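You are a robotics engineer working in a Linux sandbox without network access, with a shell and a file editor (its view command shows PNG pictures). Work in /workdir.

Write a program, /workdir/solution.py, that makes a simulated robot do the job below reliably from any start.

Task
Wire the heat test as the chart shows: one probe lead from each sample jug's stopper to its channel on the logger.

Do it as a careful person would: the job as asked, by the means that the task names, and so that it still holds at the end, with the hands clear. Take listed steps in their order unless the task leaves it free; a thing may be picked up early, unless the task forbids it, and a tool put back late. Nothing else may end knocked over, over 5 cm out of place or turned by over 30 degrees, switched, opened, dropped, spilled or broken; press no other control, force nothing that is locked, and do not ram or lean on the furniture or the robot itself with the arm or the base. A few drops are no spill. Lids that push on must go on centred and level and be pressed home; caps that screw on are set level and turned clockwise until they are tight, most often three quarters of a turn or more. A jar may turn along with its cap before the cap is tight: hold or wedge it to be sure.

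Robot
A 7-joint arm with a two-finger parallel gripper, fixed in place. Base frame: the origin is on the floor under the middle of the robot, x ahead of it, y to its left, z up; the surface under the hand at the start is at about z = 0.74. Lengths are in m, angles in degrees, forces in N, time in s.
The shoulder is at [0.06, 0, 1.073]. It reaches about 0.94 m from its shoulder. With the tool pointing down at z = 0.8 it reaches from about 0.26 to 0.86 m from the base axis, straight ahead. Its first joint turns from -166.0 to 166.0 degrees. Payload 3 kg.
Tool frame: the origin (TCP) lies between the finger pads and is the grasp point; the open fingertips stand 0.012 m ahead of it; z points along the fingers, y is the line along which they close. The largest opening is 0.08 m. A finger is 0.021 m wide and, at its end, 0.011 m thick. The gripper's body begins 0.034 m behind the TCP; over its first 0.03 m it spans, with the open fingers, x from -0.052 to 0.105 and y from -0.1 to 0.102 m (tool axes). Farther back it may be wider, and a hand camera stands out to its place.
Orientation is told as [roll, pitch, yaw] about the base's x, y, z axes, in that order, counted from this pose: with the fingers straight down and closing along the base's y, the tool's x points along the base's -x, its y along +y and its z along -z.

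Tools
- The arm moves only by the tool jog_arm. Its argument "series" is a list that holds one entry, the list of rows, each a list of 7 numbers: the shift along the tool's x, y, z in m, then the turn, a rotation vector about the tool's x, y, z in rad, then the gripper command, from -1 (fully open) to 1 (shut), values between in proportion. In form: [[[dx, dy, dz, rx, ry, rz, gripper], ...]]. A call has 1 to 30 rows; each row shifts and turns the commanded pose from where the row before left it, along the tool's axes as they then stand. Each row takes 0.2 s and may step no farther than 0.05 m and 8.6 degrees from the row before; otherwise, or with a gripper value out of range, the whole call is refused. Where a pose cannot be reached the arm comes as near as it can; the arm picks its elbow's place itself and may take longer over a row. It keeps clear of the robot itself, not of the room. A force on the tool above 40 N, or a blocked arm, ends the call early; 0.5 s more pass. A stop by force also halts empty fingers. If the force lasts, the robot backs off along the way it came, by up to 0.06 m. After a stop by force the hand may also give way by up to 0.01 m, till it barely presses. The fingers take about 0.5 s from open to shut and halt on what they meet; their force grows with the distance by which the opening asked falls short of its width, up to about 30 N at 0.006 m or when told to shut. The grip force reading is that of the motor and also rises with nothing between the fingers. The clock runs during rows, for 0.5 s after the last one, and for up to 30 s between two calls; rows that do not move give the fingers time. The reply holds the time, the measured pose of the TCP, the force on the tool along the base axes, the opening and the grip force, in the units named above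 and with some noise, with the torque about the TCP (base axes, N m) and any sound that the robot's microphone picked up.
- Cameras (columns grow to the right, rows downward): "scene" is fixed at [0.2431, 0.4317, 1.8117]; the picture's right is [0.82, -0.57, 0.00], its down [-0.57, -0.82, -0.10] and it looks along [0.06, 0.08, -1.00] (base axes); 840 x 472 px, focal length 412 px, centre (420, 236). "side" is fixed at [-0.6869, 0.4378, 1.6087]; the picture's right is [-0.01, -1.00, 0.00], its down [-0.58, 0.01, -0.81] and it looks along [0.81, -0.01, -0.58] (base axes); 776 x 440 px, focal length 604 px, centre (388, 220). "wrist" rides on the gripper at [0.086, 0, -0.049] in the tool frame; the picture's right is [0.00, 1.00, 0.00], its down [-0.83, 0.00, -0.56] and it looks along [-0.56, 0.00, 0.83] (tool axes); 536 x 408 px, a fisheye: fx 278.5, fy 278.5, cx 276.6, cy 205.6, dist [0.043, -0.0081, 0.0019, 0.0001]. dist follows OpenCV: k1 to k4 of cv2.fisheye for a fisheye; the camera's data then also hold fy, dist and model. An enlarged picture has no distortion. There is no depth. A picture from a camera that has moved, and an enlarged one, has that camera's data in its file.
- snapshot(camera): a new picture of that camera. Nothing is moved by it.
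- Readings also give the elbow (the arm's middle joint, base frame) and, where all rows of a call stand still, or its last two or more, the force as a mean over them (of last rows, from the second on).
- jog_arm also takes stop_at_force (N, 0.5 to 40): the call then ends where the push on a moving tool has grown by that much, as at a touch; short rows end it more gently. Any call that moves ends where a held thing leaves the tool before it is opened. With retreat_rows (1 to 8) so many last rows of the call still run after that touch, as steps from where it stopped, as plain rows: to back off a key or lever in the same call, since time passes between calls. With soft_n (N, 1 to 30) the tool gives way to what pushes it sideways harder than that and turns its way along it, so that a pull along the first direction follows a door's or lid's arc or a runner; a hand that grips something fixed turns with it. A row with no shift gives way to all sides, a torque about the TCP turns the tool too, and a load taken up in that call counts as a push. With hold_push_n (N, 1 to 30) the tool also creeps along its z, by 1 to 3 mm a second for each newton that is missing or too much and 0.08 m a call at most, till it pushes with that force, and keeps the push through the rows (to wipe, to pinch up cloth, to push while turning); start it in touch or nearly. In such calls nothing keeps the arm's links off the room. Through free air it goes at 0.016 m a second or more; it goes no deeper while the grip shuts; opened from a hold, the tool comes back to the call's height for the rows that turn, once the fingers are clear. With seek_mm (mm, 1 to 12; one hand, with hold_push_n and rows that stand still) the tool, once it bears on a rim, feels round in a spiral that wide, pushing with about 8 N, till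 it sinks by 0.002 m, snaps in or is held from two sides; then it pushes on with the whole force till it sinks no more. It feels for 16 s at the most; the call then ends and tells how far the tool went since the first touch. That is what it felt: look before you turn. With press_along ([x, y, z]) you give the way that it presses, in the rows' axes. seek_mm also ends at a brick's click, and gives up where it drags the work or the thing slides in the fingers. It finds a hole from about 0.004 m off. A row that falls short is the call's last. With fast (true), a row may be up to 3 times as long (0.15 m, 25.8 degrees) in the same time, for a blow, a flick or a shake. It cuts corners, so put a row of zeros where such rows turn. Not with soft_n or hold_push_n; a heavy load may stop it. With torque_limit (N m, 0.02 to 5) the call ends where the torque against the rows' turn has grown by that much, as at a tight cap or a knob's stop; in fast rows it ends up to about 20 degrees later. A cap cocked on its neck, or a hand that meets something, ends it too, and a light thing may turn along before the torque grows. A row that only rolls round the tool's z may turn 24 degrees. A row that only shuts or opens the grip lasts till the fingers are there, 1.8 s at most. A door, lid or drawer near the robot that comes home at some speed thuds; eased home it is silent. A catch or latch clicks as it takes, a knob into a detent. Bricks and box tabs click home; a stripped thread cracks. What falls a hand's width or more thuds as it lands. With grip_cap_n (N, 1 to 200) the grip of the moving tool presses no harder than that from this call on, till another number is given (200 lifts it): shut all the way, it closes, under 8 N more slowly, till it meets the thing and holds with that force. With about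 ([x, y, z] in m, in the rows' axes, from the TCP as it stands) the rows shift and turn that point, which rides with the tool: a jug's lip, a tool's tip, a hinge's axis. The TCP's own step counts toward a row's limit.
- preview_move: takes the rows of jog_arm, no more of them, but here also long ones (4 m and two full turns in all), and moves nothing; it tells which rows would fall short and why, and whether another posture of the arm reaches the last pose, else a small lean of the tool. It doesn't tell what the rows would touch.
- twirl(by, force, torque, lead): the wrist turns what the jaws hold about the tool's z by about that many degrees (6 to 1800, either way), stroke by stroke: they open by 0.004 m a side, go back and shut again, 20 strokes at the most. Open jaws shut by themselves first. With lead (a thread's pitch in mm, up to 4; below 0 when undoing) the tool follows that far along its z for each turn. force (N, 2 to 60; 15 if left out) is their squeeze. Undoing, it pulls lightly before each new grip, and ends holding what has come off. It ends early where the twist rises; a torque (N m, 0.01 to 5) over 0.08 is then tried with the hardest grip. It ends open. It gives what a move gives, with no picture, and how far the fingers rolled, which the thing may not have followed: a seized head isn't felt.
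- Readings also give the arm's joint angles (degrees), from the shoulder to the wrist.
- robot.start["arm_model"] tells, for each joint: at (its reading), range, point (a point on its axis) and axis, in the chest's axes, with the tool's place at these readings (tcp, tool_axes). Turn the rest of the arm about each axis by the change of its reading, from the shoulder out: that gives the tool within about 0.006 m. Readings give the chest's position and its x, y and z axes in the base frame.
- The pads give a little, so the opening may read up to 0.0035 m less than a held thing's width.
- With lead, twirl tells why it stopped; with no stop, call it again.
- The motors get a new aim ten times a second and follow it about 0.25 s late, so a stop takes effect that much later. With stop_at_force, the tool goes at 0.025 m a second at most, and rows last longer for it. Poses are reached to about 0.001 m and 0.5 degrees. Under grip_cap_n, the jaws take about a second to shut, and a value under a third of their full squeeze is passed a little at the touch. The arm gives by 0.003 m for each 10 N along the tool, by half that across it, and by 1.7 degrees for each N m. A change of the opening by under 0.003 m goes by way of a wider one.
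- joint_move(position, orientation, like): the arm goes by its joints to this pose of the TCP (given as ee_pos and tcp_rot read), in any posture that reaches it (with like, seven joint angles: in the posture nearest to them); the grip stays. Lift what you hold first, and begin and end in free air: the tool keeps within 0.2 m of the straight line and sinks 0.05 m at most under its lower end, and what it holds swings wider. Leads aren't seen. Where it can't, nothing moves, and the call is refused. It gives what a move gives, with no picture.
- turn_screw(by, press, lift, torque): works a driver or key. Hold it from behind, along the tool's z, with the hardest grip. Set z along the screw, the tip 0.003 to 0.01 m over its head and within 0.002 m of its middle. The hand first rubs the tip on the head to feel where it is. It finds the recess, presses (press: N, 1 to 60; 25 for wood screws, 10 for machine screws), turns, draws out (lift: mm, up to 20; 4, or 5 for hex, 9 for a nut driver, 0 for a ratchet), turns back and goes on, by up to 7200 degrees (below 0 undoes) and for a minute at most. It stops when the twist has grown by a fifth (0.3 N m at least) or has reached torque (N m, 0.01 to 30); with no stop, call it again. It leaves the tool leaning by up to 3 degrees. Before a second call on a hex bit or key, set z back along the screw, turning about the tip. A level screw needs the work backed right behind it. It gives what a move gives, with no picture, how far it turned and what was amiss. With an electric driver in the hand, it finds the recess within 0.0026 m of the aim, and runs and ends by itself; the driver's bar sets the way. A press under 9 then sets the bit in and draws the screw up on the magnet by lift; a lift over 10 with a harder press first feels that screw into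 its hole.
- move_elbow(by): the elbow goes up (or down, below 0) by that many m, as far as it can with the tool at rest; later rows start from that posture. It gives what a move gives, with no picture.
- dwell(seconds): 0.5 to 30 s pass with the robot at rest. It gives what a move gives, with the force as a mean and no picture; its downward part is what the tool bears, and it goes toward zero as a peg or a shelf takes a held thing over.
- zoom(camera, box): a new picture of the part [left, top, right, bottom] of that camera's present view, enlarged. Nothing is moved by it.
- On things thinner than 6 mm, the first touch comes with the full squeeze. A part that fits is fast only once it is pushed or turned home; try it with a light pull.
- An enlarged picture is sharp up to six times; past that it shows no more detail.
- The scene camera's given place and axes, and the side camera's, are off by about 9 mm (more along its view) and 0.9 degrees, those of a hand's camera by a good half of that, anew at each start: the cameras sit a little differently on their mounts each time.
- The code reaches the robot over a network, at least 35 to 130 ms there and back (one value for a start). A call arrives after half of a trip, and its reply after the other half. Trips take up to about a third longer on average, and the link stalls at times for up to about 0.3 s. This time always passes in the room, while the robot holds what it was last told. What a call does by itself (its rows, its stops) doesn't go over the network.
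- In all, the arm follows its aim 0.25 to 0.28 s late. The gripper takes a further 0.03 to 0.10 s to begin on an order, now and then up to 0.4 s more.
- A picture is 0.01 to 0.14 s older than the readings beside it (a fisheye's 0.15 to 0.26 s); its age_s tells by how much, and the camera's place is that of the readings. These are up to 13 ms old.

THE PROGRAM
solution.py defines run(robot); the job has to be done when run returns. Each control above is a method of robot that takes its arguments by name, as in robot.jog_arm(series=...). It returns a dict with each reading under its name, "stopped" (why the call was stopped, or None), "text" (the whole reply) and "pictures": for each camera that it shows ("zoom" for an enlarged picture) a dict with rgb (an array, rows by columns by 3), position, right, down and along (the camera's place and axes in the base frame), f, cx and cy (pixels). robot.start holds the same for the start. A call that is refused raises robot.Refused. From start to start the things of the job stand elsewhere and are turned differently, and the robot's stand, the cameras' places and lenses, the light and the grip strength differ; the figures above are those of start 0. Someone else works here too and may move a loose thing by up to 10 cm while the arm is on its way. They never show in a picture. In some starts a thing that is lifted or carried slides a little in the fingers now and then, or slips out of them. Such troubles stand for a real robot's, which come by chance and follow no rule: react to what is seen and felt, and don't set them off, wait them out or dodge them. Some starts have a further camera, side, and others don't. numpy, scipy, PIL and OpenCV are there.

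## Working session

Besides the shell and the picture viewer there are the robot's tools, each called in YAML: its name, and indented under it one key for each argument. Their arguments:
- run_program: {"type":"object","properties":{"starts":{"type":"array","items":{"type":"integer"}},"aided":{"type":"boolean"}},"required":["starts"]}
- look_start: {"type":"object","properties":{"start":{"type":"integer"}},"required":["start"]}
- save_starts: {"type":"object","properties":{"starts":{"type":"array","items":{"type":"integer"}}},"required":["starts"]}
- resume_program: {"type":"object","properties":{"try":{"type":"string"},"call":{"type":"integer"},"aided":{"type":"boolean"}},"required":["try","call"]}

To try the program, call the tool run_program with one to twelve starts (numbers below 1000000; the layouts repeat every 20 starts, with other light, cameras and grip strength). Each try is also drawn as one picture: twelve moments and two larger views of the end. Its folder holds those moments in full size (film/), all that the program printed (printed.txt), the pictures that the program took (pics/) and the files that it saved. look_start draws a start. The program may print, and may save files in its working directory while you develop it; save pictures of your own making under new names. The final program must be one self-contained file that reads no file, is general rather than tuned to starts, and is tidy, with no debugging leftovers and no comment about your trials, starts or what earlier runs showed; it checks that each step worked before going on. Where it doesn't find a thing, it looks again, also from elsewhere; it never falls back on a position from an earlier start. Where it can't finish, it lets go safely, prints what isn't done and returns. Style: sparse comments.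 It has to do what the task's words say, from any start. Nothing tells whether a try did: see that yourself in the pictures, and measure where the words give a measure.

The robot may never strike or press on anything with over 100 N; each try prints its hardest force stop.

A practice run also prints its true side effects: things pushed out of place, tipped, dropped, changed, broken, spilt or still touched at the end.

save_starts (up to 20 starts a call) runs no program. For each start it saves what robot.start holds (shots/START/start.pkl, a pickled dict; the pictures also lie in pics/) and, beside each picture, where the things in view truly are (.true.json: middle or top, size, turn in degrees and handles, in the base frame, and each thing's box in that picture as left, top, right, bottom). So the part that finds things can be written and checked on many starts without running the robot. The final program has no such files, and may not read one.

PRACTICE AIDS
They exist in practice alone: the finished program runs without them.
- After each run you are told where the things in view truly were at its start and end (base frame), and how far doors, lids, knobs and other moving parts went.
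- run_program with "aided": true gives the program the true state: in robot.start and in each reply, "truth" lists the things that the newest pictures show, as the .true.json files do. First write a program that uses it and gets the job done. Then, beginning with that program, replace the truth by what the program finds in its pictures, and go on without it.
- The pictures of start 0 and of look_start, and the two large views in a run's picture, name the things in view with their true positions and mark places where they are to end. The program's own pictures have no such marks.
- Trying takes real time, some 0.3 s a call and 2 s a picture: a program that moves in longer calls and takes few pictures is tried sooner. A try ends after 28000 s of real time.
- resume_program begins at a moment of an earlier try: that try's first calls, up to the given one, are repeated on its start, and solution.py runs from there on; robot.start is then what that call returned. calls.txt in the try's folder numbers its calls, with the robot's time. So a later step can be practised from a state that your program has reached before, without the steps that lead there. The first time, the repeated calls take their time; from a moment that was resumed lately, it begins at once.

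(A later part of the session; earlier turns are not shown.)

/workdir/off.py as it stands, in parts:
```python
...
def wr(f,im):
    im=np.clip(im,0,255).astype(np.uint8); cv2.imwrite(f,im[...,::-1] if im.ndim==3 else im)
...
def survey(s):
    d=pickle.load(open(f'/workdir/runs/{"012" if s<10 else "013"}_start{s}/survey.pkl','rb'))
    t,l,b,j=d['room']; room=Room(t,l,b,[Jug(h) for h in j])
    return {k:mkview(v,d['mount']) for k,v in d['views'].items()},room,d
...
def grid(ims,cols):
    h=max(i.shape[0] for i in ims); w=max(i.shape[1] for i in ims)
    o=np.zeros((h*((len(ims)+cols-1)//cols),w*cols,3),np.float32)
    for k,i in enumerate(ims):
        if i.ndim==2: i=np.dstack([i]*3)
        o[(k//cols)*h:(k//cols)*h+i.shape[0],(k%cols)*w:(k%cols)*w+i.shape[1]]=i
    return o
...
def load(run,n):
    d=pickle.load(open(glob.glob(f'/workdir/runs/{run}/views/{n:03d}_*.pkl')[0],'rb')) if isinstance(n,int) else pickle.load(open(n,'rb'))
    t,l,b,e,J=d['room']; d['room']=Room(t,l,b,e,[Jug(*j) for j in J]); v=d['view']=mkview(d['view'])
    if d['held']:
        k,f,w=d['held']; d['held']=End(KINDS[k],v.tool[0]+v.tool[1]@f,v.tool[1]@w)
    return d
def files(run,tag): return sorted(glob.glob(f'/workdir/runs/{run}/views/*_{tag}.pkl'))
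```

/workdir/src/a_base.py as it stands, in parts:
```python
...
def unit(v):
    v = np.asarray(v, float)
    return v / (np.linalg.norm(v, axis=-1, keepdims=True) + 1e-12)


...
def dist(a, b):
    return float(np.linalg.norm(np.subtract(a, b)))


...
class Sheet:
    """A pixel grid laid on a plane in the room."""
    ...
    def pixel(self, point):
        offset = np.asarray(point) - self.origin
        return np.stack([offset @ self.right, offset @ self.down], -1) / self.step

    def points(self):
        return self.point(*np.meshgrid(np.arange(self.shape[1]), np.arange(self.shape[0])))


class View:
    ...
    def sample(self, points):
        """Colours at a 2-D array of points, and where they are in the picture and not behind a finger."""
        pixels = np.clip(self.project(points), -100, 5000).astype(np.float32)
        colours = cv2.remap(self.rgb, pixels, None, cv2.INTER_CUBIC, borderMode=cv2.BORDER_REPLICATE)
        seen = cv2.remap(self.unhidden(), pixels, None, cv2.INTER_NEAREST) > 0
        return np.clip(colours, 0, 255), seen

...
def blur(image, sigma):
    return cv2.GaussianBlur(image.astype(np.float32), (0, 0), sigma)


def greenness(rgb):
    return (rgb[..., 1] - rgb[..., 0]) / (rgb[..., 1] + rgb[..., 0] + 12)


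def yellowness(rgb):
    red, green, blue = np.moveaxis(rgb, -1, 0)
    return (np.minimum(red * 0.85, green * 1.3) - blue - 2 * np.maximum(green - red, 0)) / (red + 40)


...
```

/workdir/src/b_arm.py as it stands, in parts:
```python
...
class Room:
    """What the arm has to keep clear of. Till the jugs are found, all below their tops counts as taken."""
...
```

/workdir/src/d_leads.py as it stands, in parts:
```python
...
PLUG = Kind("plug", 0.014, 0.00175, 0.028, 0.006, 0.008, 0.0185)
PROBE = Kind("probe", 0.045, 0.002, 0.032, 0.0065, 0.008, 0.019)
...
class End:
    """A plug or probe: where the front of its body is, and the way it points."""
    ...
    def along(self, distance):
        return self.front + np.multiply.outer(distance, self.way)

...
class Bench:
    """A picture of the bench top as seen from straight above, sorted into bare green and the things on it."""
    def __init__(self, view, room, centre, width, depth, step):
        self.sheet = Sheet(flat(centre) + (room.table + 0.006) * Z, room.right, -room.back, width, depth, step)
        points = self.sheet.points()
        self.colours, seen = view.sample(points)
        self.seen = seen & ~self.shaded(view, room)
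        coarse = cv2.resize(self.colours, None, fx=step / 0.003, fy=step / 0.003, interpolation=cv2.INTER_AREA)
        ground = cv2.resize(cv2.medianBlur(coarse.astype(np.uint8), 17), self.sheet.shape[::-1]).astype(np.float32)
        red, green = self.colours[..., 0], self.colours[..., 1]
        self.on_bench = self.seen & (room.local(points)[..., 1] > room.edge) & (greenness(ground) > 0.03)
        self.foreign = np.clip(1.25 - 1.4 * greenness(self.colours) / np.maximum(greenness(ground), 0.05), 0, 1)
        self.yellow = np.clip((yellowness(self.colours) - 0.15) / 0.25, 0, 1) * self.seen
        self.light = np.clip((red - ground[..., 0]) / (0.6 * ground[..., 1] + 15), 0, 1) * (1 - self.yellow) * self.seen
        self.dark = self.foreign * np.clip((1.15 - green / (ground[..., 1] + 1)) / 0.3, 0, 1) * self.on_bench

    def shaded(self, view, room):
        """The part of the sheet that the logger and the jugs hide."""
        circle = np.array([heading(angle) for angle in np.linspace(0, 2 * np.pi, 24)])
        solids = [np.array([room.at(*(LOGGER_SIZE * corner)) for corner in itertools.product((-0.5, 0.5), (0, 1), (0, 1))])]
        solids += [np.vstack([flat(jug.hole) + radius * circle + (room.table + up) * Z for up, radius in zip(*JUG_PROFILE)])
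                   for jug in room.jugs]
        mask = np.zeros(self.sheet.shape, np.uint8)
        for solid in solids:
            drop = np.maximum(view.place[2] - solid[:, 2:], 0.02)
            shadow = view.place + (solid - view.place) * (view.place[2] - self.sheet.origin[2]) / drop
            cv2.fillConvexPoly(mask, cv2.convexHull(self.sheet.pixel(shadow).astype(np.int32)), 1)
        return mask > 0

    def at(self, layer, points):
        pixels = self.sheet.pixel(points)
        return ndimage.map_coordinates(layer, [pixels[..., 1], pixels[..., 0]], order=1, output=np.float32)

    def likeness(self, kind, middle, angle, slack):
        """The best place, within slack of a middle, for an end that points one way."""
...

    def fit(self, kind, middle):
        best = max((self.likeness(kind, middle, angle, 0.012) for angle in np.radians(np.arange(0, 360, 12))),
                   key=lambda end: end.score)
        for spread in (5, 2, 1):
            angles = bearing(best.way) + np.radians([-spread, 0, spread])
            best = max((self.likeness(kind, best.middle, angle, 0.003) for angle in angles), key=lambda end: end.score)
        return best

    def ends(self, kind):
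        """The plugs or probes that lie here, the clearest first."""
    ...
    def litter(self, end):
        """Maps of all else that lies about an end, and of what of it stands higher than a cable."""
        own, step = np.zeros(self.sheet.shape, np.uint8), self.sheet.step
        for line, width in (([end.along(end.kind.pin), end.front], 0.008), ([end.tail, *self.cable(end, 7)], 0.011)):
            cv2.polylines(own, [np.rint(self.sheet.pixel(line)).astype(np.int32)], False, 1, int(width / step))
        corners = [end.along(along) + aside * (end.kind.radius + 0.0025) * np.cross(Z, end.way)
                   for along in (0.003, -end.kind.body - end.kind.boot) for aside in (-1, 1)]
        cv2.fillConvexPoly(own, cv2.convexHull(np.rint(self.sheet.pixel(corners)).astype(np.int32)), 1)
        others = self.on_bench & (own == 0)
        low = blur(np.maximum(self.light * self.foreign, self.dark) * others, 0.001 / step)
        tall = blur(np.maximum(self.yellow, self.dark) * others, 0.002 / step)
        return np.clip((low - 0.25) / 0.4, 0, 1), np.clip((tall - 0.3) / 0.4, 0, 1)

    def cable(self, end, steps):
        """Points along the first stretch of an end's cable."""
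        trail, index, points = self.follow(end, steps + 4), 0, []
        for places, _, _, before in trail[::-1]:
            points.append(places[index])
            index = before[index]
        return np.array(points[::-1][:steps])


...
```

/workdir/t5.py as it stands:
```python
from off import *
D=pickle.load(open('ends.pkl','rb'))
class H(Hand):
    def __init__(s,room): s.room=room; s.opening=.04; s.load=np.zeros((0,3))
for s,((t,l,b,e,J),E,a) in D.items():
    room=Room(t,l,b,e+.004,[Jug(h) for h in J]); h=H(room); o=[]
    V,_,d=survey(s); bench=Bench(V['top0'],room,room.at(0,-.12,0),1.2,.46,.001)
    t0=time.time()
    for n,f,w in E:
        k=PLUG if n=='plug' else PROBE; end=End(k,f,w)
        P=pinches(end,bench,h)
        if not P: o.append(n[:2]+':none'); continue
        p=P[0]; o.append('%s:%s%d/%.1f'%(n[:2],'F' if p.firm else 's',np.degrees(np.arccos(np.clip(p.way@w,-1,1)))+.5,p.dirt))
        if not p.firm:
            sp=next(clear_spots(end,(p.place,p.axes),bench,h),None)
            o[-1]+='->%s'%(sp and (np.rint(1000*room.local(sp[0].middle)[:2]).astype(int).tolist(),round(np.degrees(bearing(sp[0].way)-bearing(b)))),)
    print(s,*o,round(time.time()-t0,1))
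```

View /workdir/runs/015_start2/film.png

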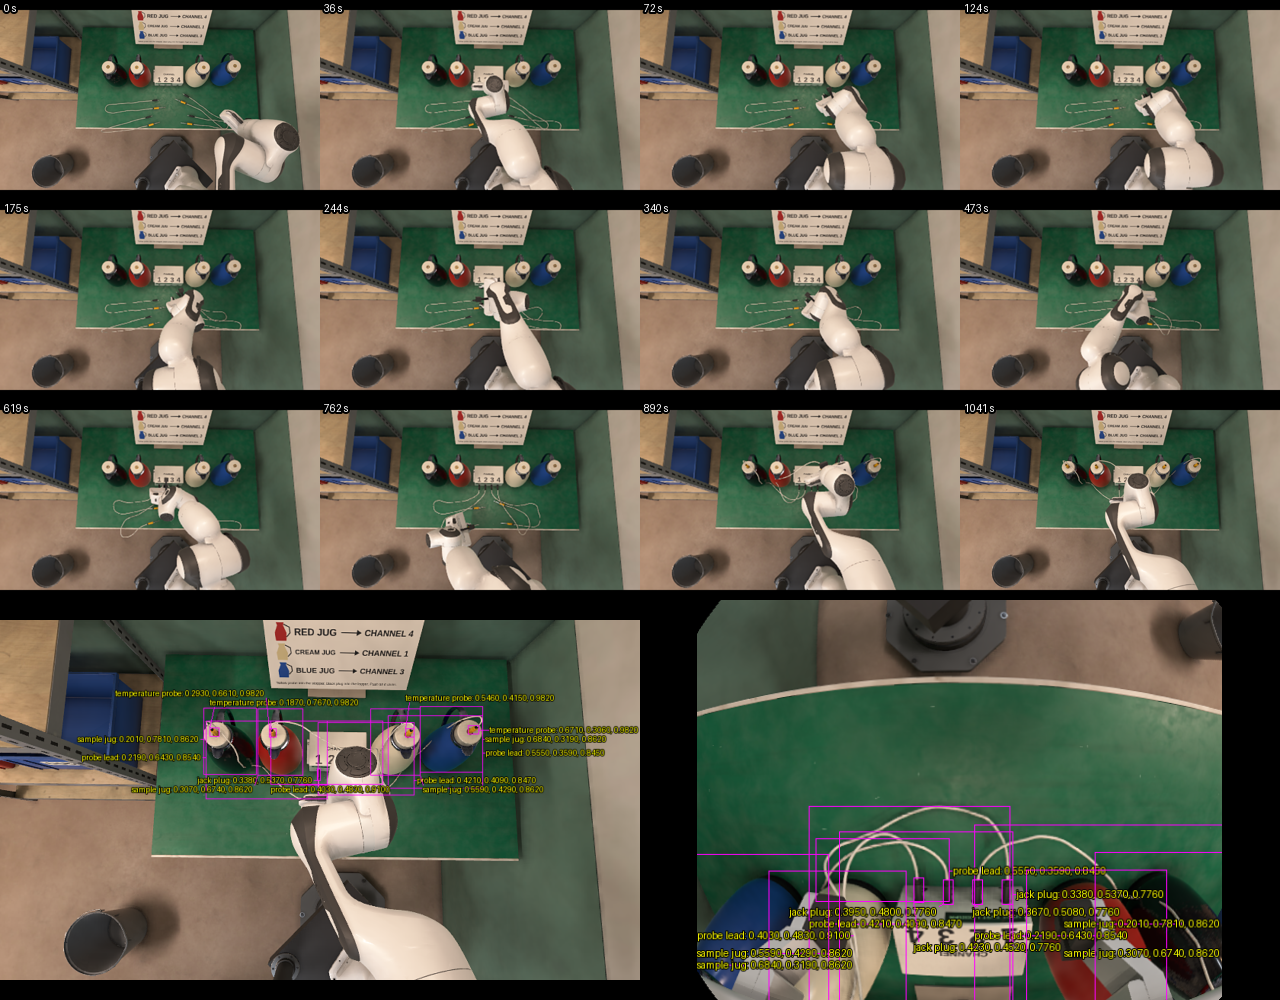

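```bash
cd /workdir; cat > t7.py <<'E'
from off import *
import sys
kind=sys.argv[1]; ims=[]
for run in sys.argv[2:]:
  for f in files(run,'inspect'):
    d=load(run,f); v,e=d['view'],d['held']
    if e.kind.name!=kind: continue
    sw=unit(np.cross(e.front-v.place,e.way))
    L=0.075 if kind=='plug' else 0.11
    sh=Sheet(e.along(-0.012 if kind=='plug' else 0.003),sw,-e.way,0.018,L,0.00015)
    im=v.sample(sh.points())[0]; im=np.ascontiguousarray(255*(im/255)**.7)
    cv2.putText(im,run.split('start')[1]+':'+f.split('/')[-1][:3],(2,12),0,.45,(255,0,0),1); ims.append(im)
wr('v/a.png',grid(ims,14 if kind=='plug' else 16))
E
python t7.py plug 015_start0 015_start2 015_start7 015_start3 && cp v/a.png v/b.png && python t7.py probe 015_start0 015_start2
```

```text
(no output)
```

View /workdir/v/b.png

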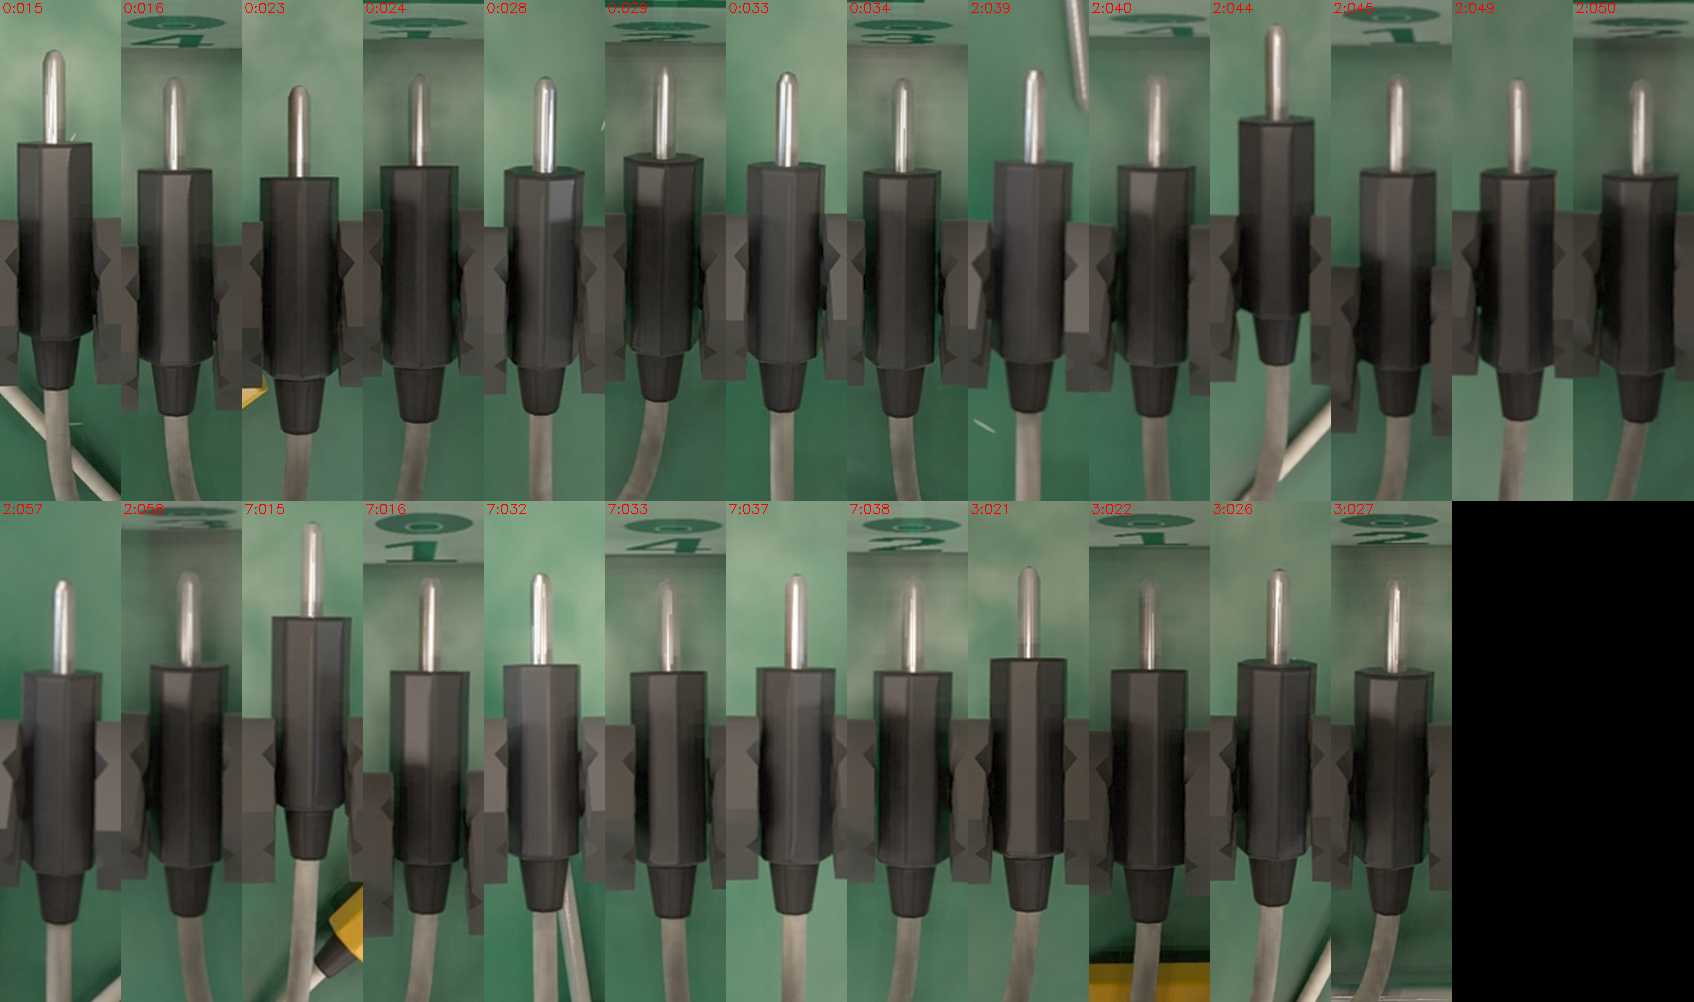

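View /workdir/v/a.png

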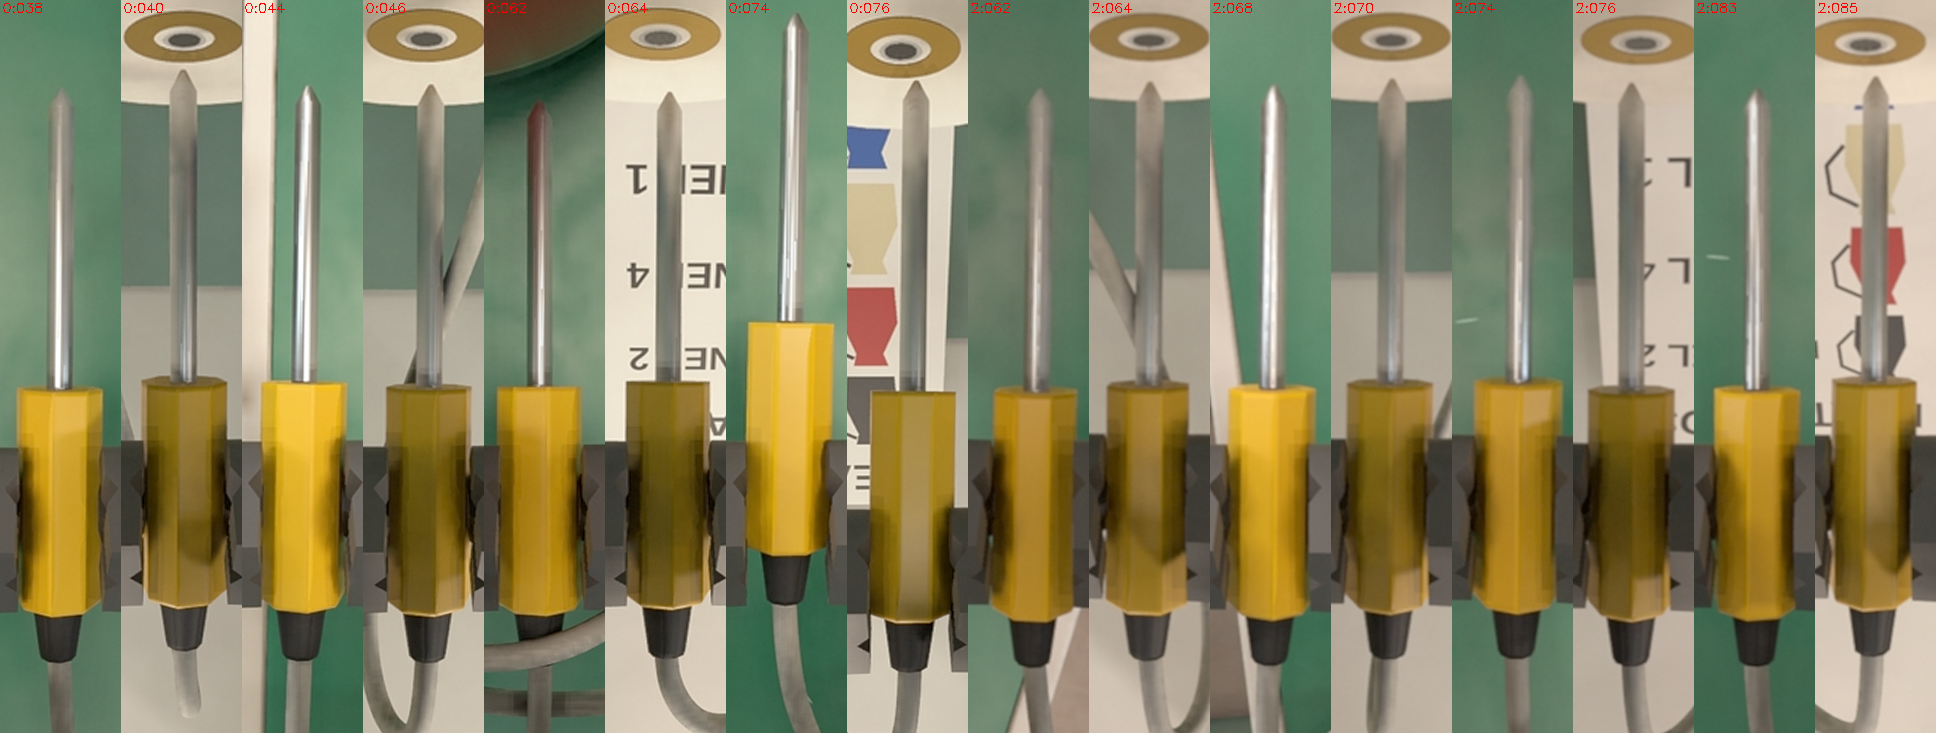

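```bash
cd /workdir; python t5.py; cat > t8.py <<'E'
from off import *
import sys
D=pickle.load(open('ends.pkl','rb')); ims=[]
for s in map(int,sys.argv[1:]):
    (t,l,b,e,J),E,a=D[s]; room=Room(t,l,b,e+.004,[Jug(h) for h in J]); V,_,d=survey(s)
    B=Bench(V['top0'],room,room.at(0,-.12,0),1.0,.36,.0012); im=np.ascontiguousarray(B.colours)
    for j in room.jugs: cv2.circle(im,tuple(np.rint(B.sheet.pixel(j.hole)).astype(int)),int(.066/.0012),(255,0,255),1)
    cv2.putText(im,str(s),(3,20),0,.7,(255,255,0),2); ims.append(im)
wr('v/a.png',grid(ims,2))
E
python t8.py 1 3 7 0 9 12 15 18
```

```text
0 pl:F0/0.0 pl:F40/0.0 pl:F35/0.0 pl:F0/0.0 pr:F5/0.0 pr:F0/0.0 pr:F0/0.0 pr:F20/0.0 2.4
1 pl:F0/0.0 pl:none pl:F0/0.0 pl:s150/0.0->([18, -114], -90) pr:F0/0.0 pr:F40/0.1 pr:F0/0.0 pr:F45/0.0 3.4
2 pl:F40/0.0 pl:F0/0.0 pl:F30/0.0 pl:F0/0.0 pr:F0/0.0 pr:F0/0.0 pr:F0/0.0 pr:F10/0.0 2.2
3 pl:s85/0.0->([-62, -131], -90) pl:F30/0.0 pl:F10/0.0 pl:s180/0.1->([114, -195], 90) pr:F5/0.0 pr:F10/0.0 pr:F45/0.0 pr:F10/0.0 4.0
4 pl:F0/0.0 pl:s135/0.0->([-54, -107], -75) pl:s180/0.0->([-206, -163], -90) pl:s110/0.0->([74, -131], 90) pr:F0/0.0 pr:F45/0.0 pr:F35/0.0 pr:F0/0.0 5.4
5 pl:F5/0.0 pl:s165/0.1->([-78, -147], -90) pl:s135/0.0->([42, -99], 75) pl:s140/0.0->([18, -107], -75) pr:F30/0.0 pr:s175/0.0->([-62, -115], -90) pr:F0/0.0 pr:F5/0.0 5.5
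6 pl:F35/0.0 pl:F35/0.0 pl:F0/0.0 pl:F40/0.0 pr:F10/0.0 pr:F0/0.0 pr:F0/0.0 pr:F40/0.0 2.5
7 pl:F0/0.0 pl:F0/0.0 pl:s135/0.0->([34, -107], 75) pl:F45/0.0 pr:F0/0.0 pr:F0/0.0 pr:F15/0.0 pr:F45/0.4 3.6
8 pl:s80/0.0->([26, -115], 75) pl:F15/0.0 pl:F15/0.0 pl:s0/0.1->([-198, -195], -45) pr:F5/0.0 pr:F0/0.0 pr:F45/0.0 pr:F15/0.0 4.1
9 pl:F10/0.0 pl:s125/0.0->([-150, -163], -90) pl:F20/0.0 pl:F20/0.0 pr:F10/0.0 pr:F0/0.0 pr:s180/0.1->([98, -211], 90) pr:s170/0.5->([-150, -163], -90) 4.1
10 pl:F0/0.0 pl:F45/0.0 pl:F0/0.0 pl:F45/0.0 pr:F10/0.0 pr:F25/0.0 pr:F0/0.0 pr:F0/0.0 2.1
11 pl:s150/0.0->([-78, -122], -90) pl:F10/0.0 pl:F0/0.0 pl:F45/0.0 pr:F25/0.0 pr:F0/0.0 pr:F5/0.0 pr:s180/0.0->([-158, -130], -90) 3.8
12 pl:F0/0.0 pl:F0/0.0 pl:s135/0.0->([-38, -99], -75) pl:s145/0.0->([42, -107], 75) pr:F15/0.0 pr:F0/0.0 pr:s180/0.0->([106, -139], 90) pr:s175/0.0->([-94, -131], -90) 5.0
13 pl:F0/0.0 pl:s0/0.1->([-222, -202], -90) pl:F40/0.0 pl:F35/0.0 pr:F0/0.0 pr:F0/0.0 pr:F0/0.0 pr:F0/0.0 2.6
14 pl:F10/0.0 pl:s125/0.0->([106, -147], 90) pl:F20/0.0 pl:F45/0.0 pr:F10/0.0 pr:F45/0.2 pr:s165/0.0->([106, -131], 90) pr:F20/0.0 4.0
15 pl:F45/0.0 pl:F0/0.0 pl:s115/0.0->([-190, -107], -75) pl:s160/0.0->([2, -163], 90) pr:F0/0.0 pr:F0/0.0 pr:s180/0.0->([42, -179], 90) pr:F25/0.0 3.6
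16 pl:F0/0.0 pl:s120/0.0->([130, -139], 90) pl:F25/0.0 pl:F0/0.0 pr:F0/0.0 pr:s160/0.0->([82, -123], 90) pr:s5/0.1->([-118, -123], -75) pr:F25/0.0 4.1
17 pl:F0/0.0 pl:F0/0.0 pl:s65/0.0->([-190, -147], -75) pl:F25/0.0 pr:F0/0.0 pr:F10/0.1 pr:F5/0.1 pr:F15/0.0 2.7
18 pl:s135/0.0->([-22, -107], -75) pl:F45/0.0 pl:F0/0.0 pl:F25/0.0 pr:F5/0.0 pr:s60/0.3->([-62, -115], -90) pr:F40/0.0 pr:F30/0.0 3.7
19 pl:F20/0.0 pl:s115/0.0->([10, -123], 90) pl:s155/0.0->([-46, -115], -90) pl:F5/0.0 pr:F5/0.0 pr:s160/0.0->([58, -115], 90) pr:F25/0.0 pr:F40/0.0 4.9
```

View /workdir/v/a.png

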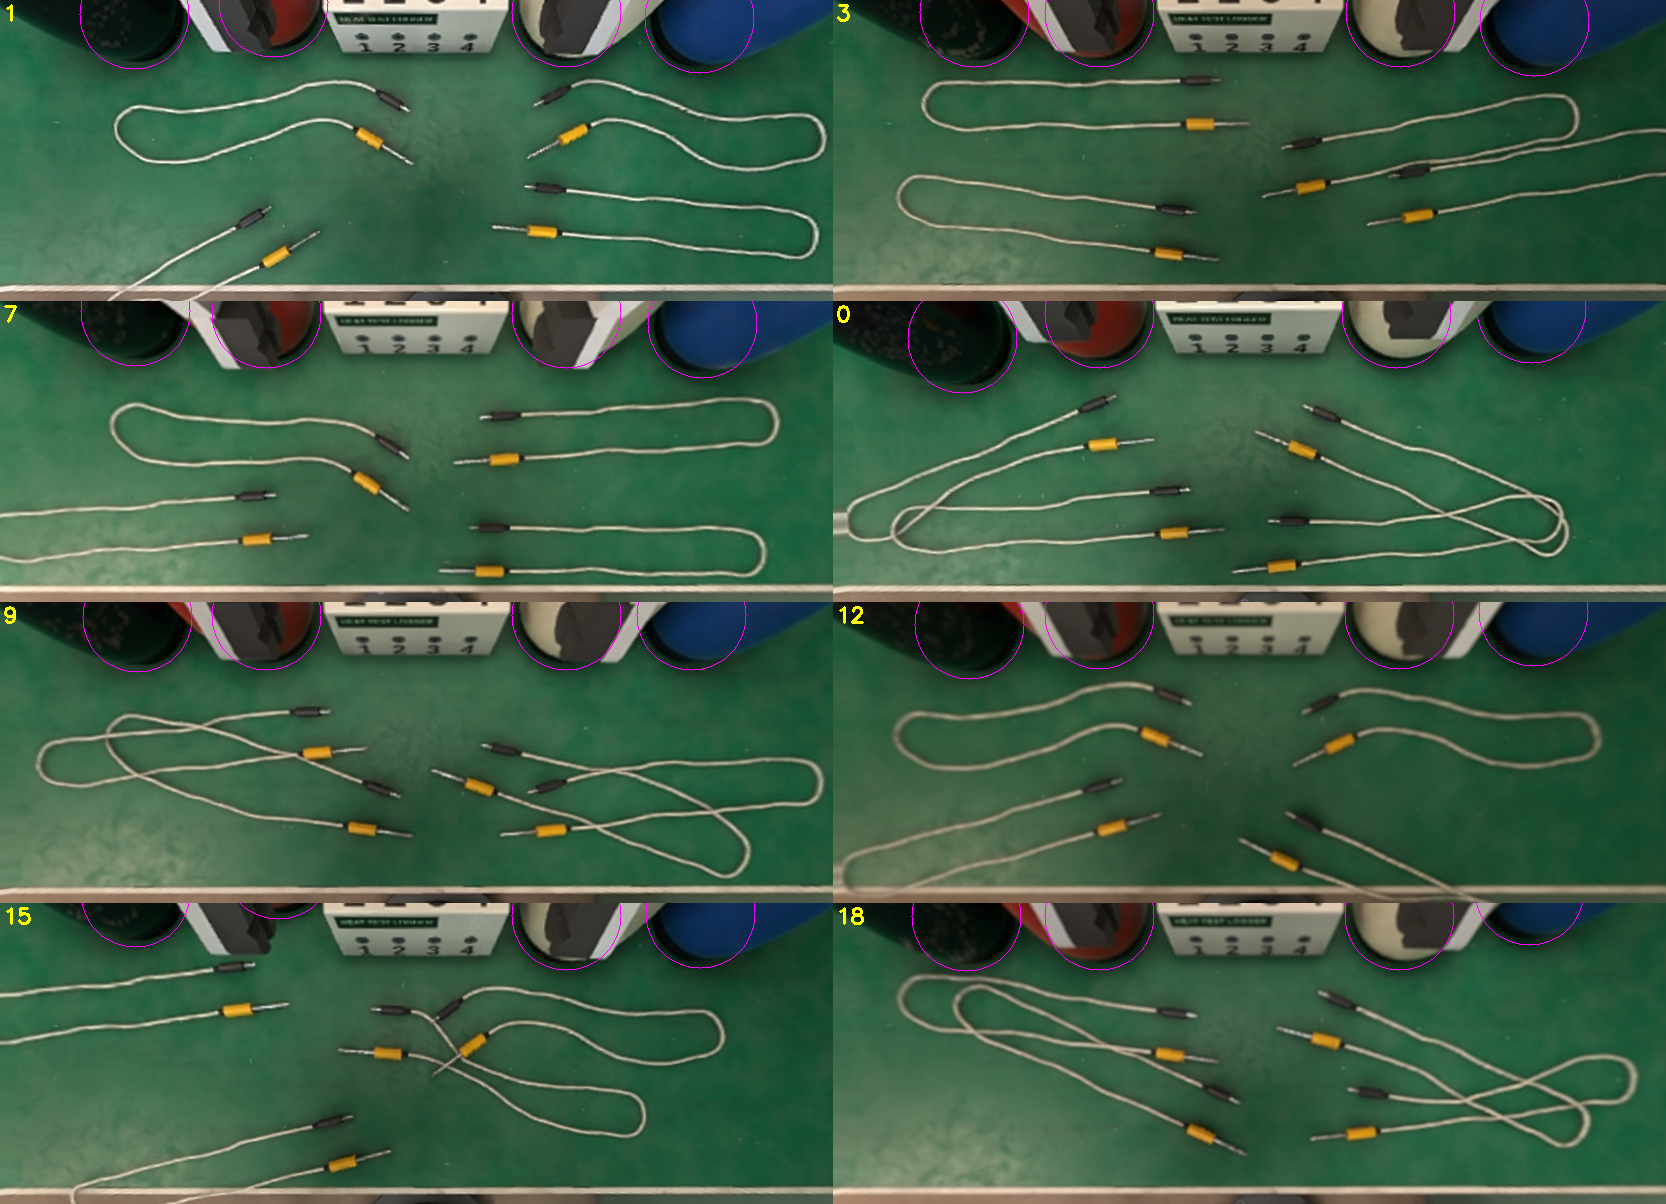

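```bash
cd /workdir; cat > t9.py <<'E'
from off import *
import sys
ims=[]
for a in sys.argv[1:]:
    if '_start' in a: run=a; continue
    d=load(run,int(a)); v,room=d['view'],d['room']; mid=d['args'][0]
    B=Bench(v,room,mid,.2,.2,.0005)
    e=max((B.fit(k,mid) for k in (PLUG,PROBE)),key=lambda e:e.score)
    low,tall=B.litter(e); im=np.ascontiguousarray(B.colours*(.4+.6*B.seen[...,None]))
    cv2.polylines(im,[np.rint(B.sheet.pixel([e.tail,e.along(e.kind.pin)])).astype(np.int32)],False,(255,0,0),1)
    cv2.putText(im,'%s %.2f'%(a,e.score),(3,20),0,.6,(255,255,0),2)
    ims+=[im,255*np.dstack([B.dark,B.light,B.yellow]),255*np.dstack([tall,low,0*low])]
wr('v/a.png',cv2.resize(grid(ims,6),None,fx=.7,fy=.7,interpolation=cv2.INTER_AREA))
E
python t9.py 015_start2 14 20 29 35 015_start0 14 55 015_start7 14 28 015_start3 20 25
```

```text
(no output)
```

View /workdir/v/a.png

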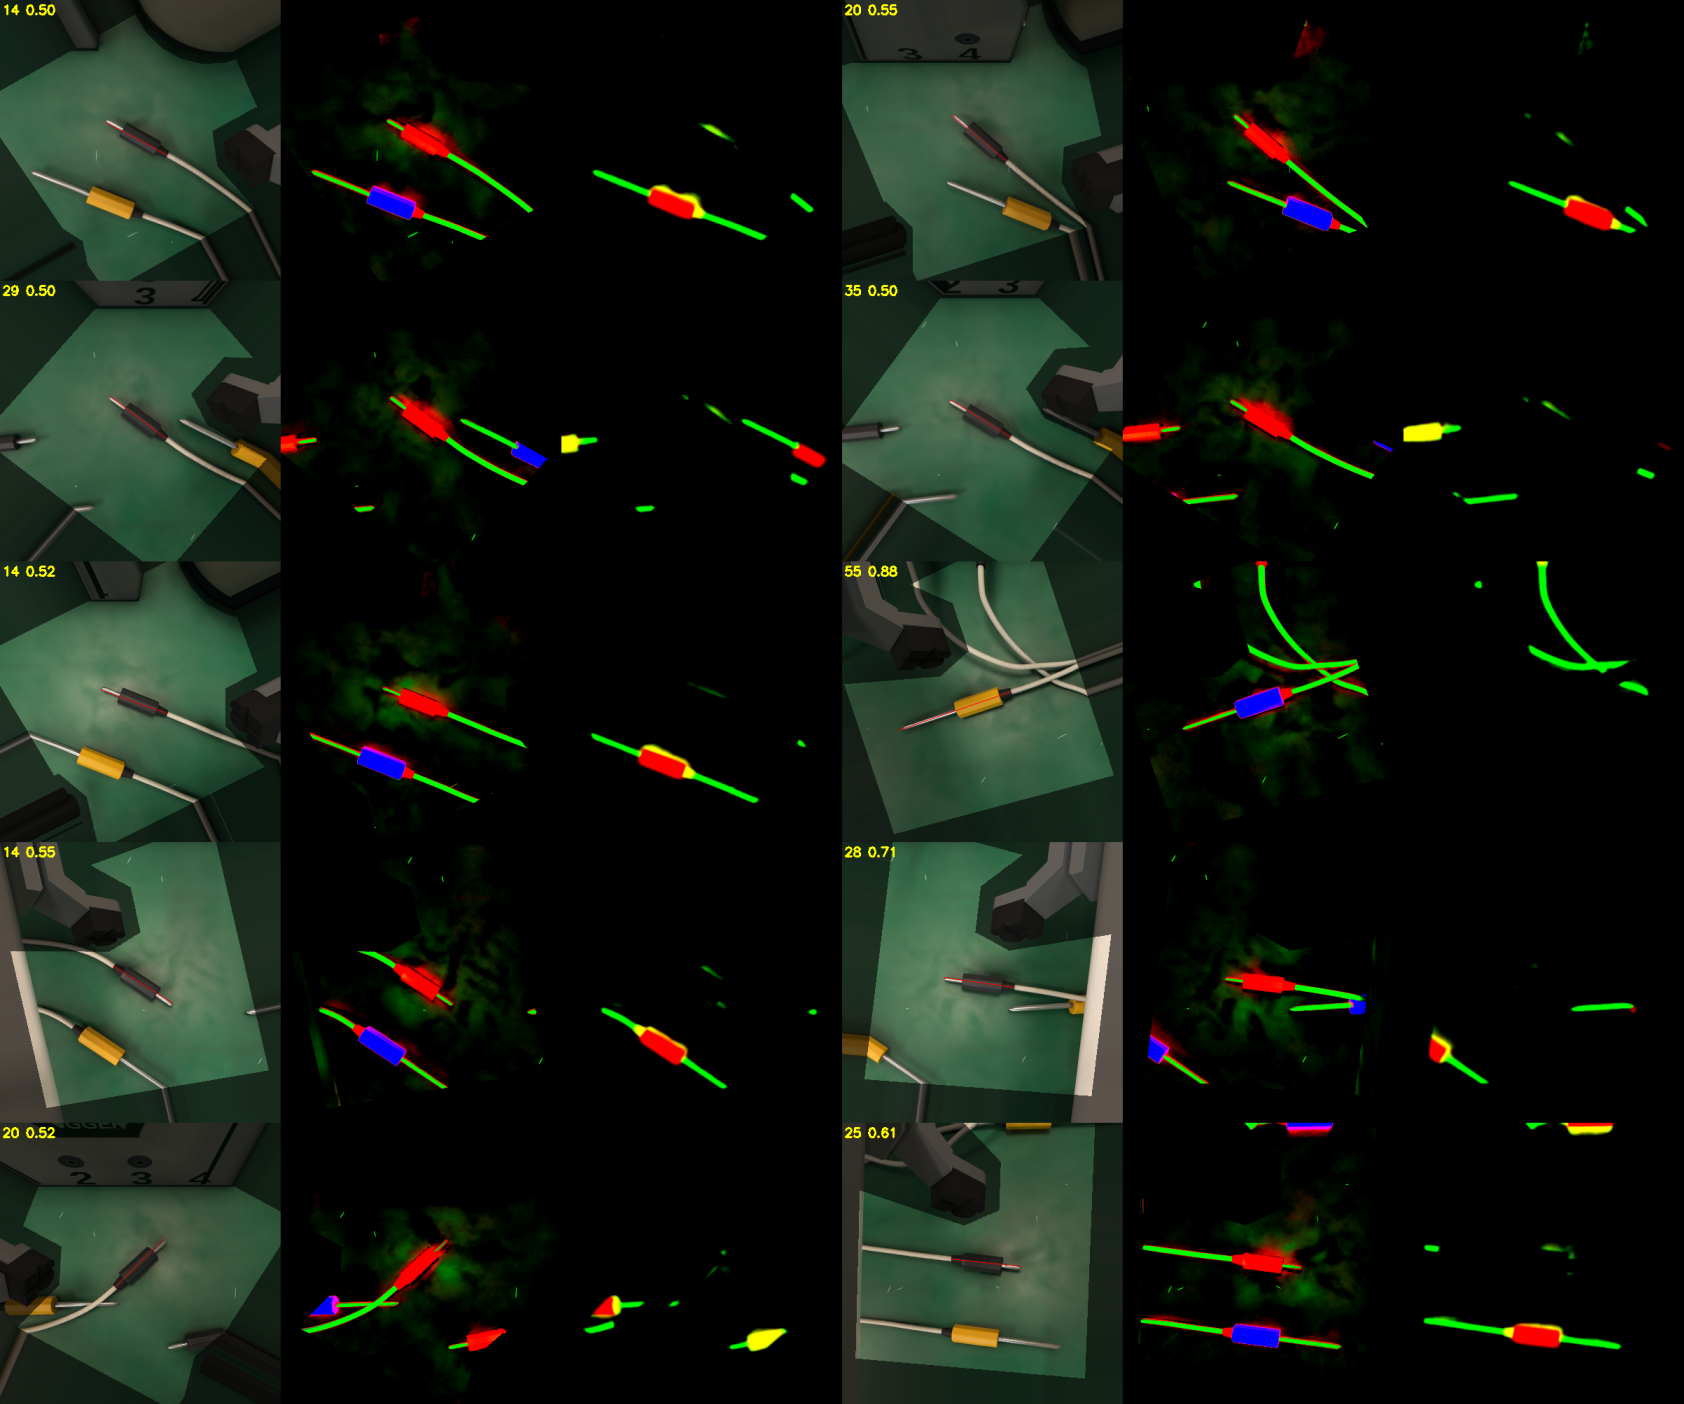

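```bash
cd /workdir; python - <<'E'
import re
p='src/d_leads.py'; s=open(p).read()
a=s.index("        self.foreign = np.clip(1.25"); b=s.index("    def shaded")
s=s[:a]+'''        self.yellow = np.clip((yellowness(self.colours) - 0.15) / 0.25, 0, 1) * self.seen
        beside = np.maximum(ground[..., 0], self.opened(blur(red, 0.8), 0.012))
        self.light = np.clip((red - beside) / (0.6 * ground[..., 1] + 15), 0, 1) * (1 - self.yellow) * self.seen
        greyer = 1 - np.maximum(greenness(self.colours), 0) / np.maximum(greenness(ground), 0.05)
        darker = 1 - green / (ground[..., 1] + 1)
        self.dark = np.clip(2.5 * (greyer + darker - 0.65), 0, 1) * np.clip((darker + 0.15) / 0.3, 0, 1) * self.on_bench

    def opened(self, layer, width):
        """A layer without its bright parts that are narrower than a width."""
        size = int(width / self.sheet.step) | 1
        return cv2.morphologyEx(layer.astype(np.float32), cv2.MORPH_OPEN, cv2.getStructuringElement(cv2.MORPH_ELLIPSE, (size, size)))

'''+s[b:]
a=s.index("        low = blur(np.maximum(self.light * self.foreign"); b=s.index("    def cable(")
s=s[:a]+'''        tall = np.clip((self.opened(np.maximum(self.yellow, self.dark) * others, 0.007) - 0.3) / 0.4, 0, 1)
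        return np.maximum(np.clip((blur(self.light * others, 0.001 / step) - 0.25) / 0.4, 0, 1), tall), tall

'''+s[b:]
s=s.replace('''    def fit(self, kind, middle):
        best = max((self.likeness(kind, middle, angle, 0.012) for angle in np.radians(np.arange(0, 360, 12))),
                   key=lambda end: end.score)''','''    def fit(self, kind, middle, about=0.0, within=180):
        angles = about + np.radians(np.arange(-within, within + 1, 12))
        best = max((self.likeness(kind, middle, angle, 0.012) for angle in angles), key=lambda end: end.score)''')
open(p,'w').write(s)
E
cat > t10.py <<'E'
from off import *
D=pickle.load(open('ends.pkl','rb'))
for s,((t,l,b,e,J),E,a) in D.items():
    room=Room(t,l,b,e+.004,[Jug(h) for h in J]); V,_,d=survey(s); B=Bench(V['top0'],room,room.at(0,-.12,0),1.2,.46,.001); o=[]
    for k in (PLUG,PROBE):
        F=B.ends(k); T=[End(k,f,w) for n,f,w in E if n==k.name]
        for f in F:
            g=min(T,key=lambda g:dist(g.middle,f.middle)); m=dist(g.middle,f.middle)
            o.append('%.2f'%f.score+('' if m<.002 and g.way@f.way>.995 else '(%d,%d)'%(m*1000,np.degrees(np.arccos(min(1,g.way@f.way))))))
        o.append('|')
    print(s,*o)
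E
python t10.py; python t9.py 015_start2 14 20 29 35 015_start0 14 55 015_start7 14 28 015_start3 20 25
```

```text
0 0.77 0.76 0.76 0.75 | 0.79 0.78 0.78 0.75 |
1 0.76 0.75 0.74 0.72 | 0.78 0.78 0.75 0.74 |
2 0.76 0.75 0.75 0.70 | 0.75 0.74 0.70 0.69 |
3 0.77 0.74 0.69 0.61 | 0.78 0.76 0.75 0.72 |
4 0.76 0.75 0.74 0.73 | 0.79 0.76 0.75 0.74 |
5 0.76 0.75 0.74 0.73 | 0.76 0.76 0.75 0.74 |
6 0.77 0.76 0.75 0.73 | 0.77 0.75 0.74 0.72 |
7 0.76 0.75 0.75 0.74 | 0.76 0.74 0.73 0.73 |
8 0.76 0.74 0.71 0.57 | 0.74 0.73 0.73 0.71 |
9 0.76 0.76 0.74 0.74 | 0.76 0.74 0.71 0.69 |
10 0.76 0.75 0.75 0.74 | 0.80 0.76 0.75 0.72 |
11 0.76 0.76 0.74 0.73 | 0.79 0.78 0.75 0.75 |
12 0.76 0.75 0.75 0.73 | 0.70 0.69 0.67 0.65 |
13 0.78 0.76 0.75 0.75 | 0.79 0.78 0.76 0.75 |
14 0.77 0.75 0.73 0.72 | 0.73 0.70 0.65 0.63 |
15 0.75 0.73 0.72 | 0.80 0.78 0.74 0.70 |
16 0.75 0.74 0.74 0.71 | 0.77 0.74 0.74 0.70 |
17 0.77 0.75 0.74 0.73 | 0.73 0.70 0.69 0.67 |
18 0.77 0.76 0.75 0.73 | 0.72 0.72 0.71 0.71 |
19 0.76 0.75 0.73 0.71 | 0.71 0.70 0.69 0.68 |
```

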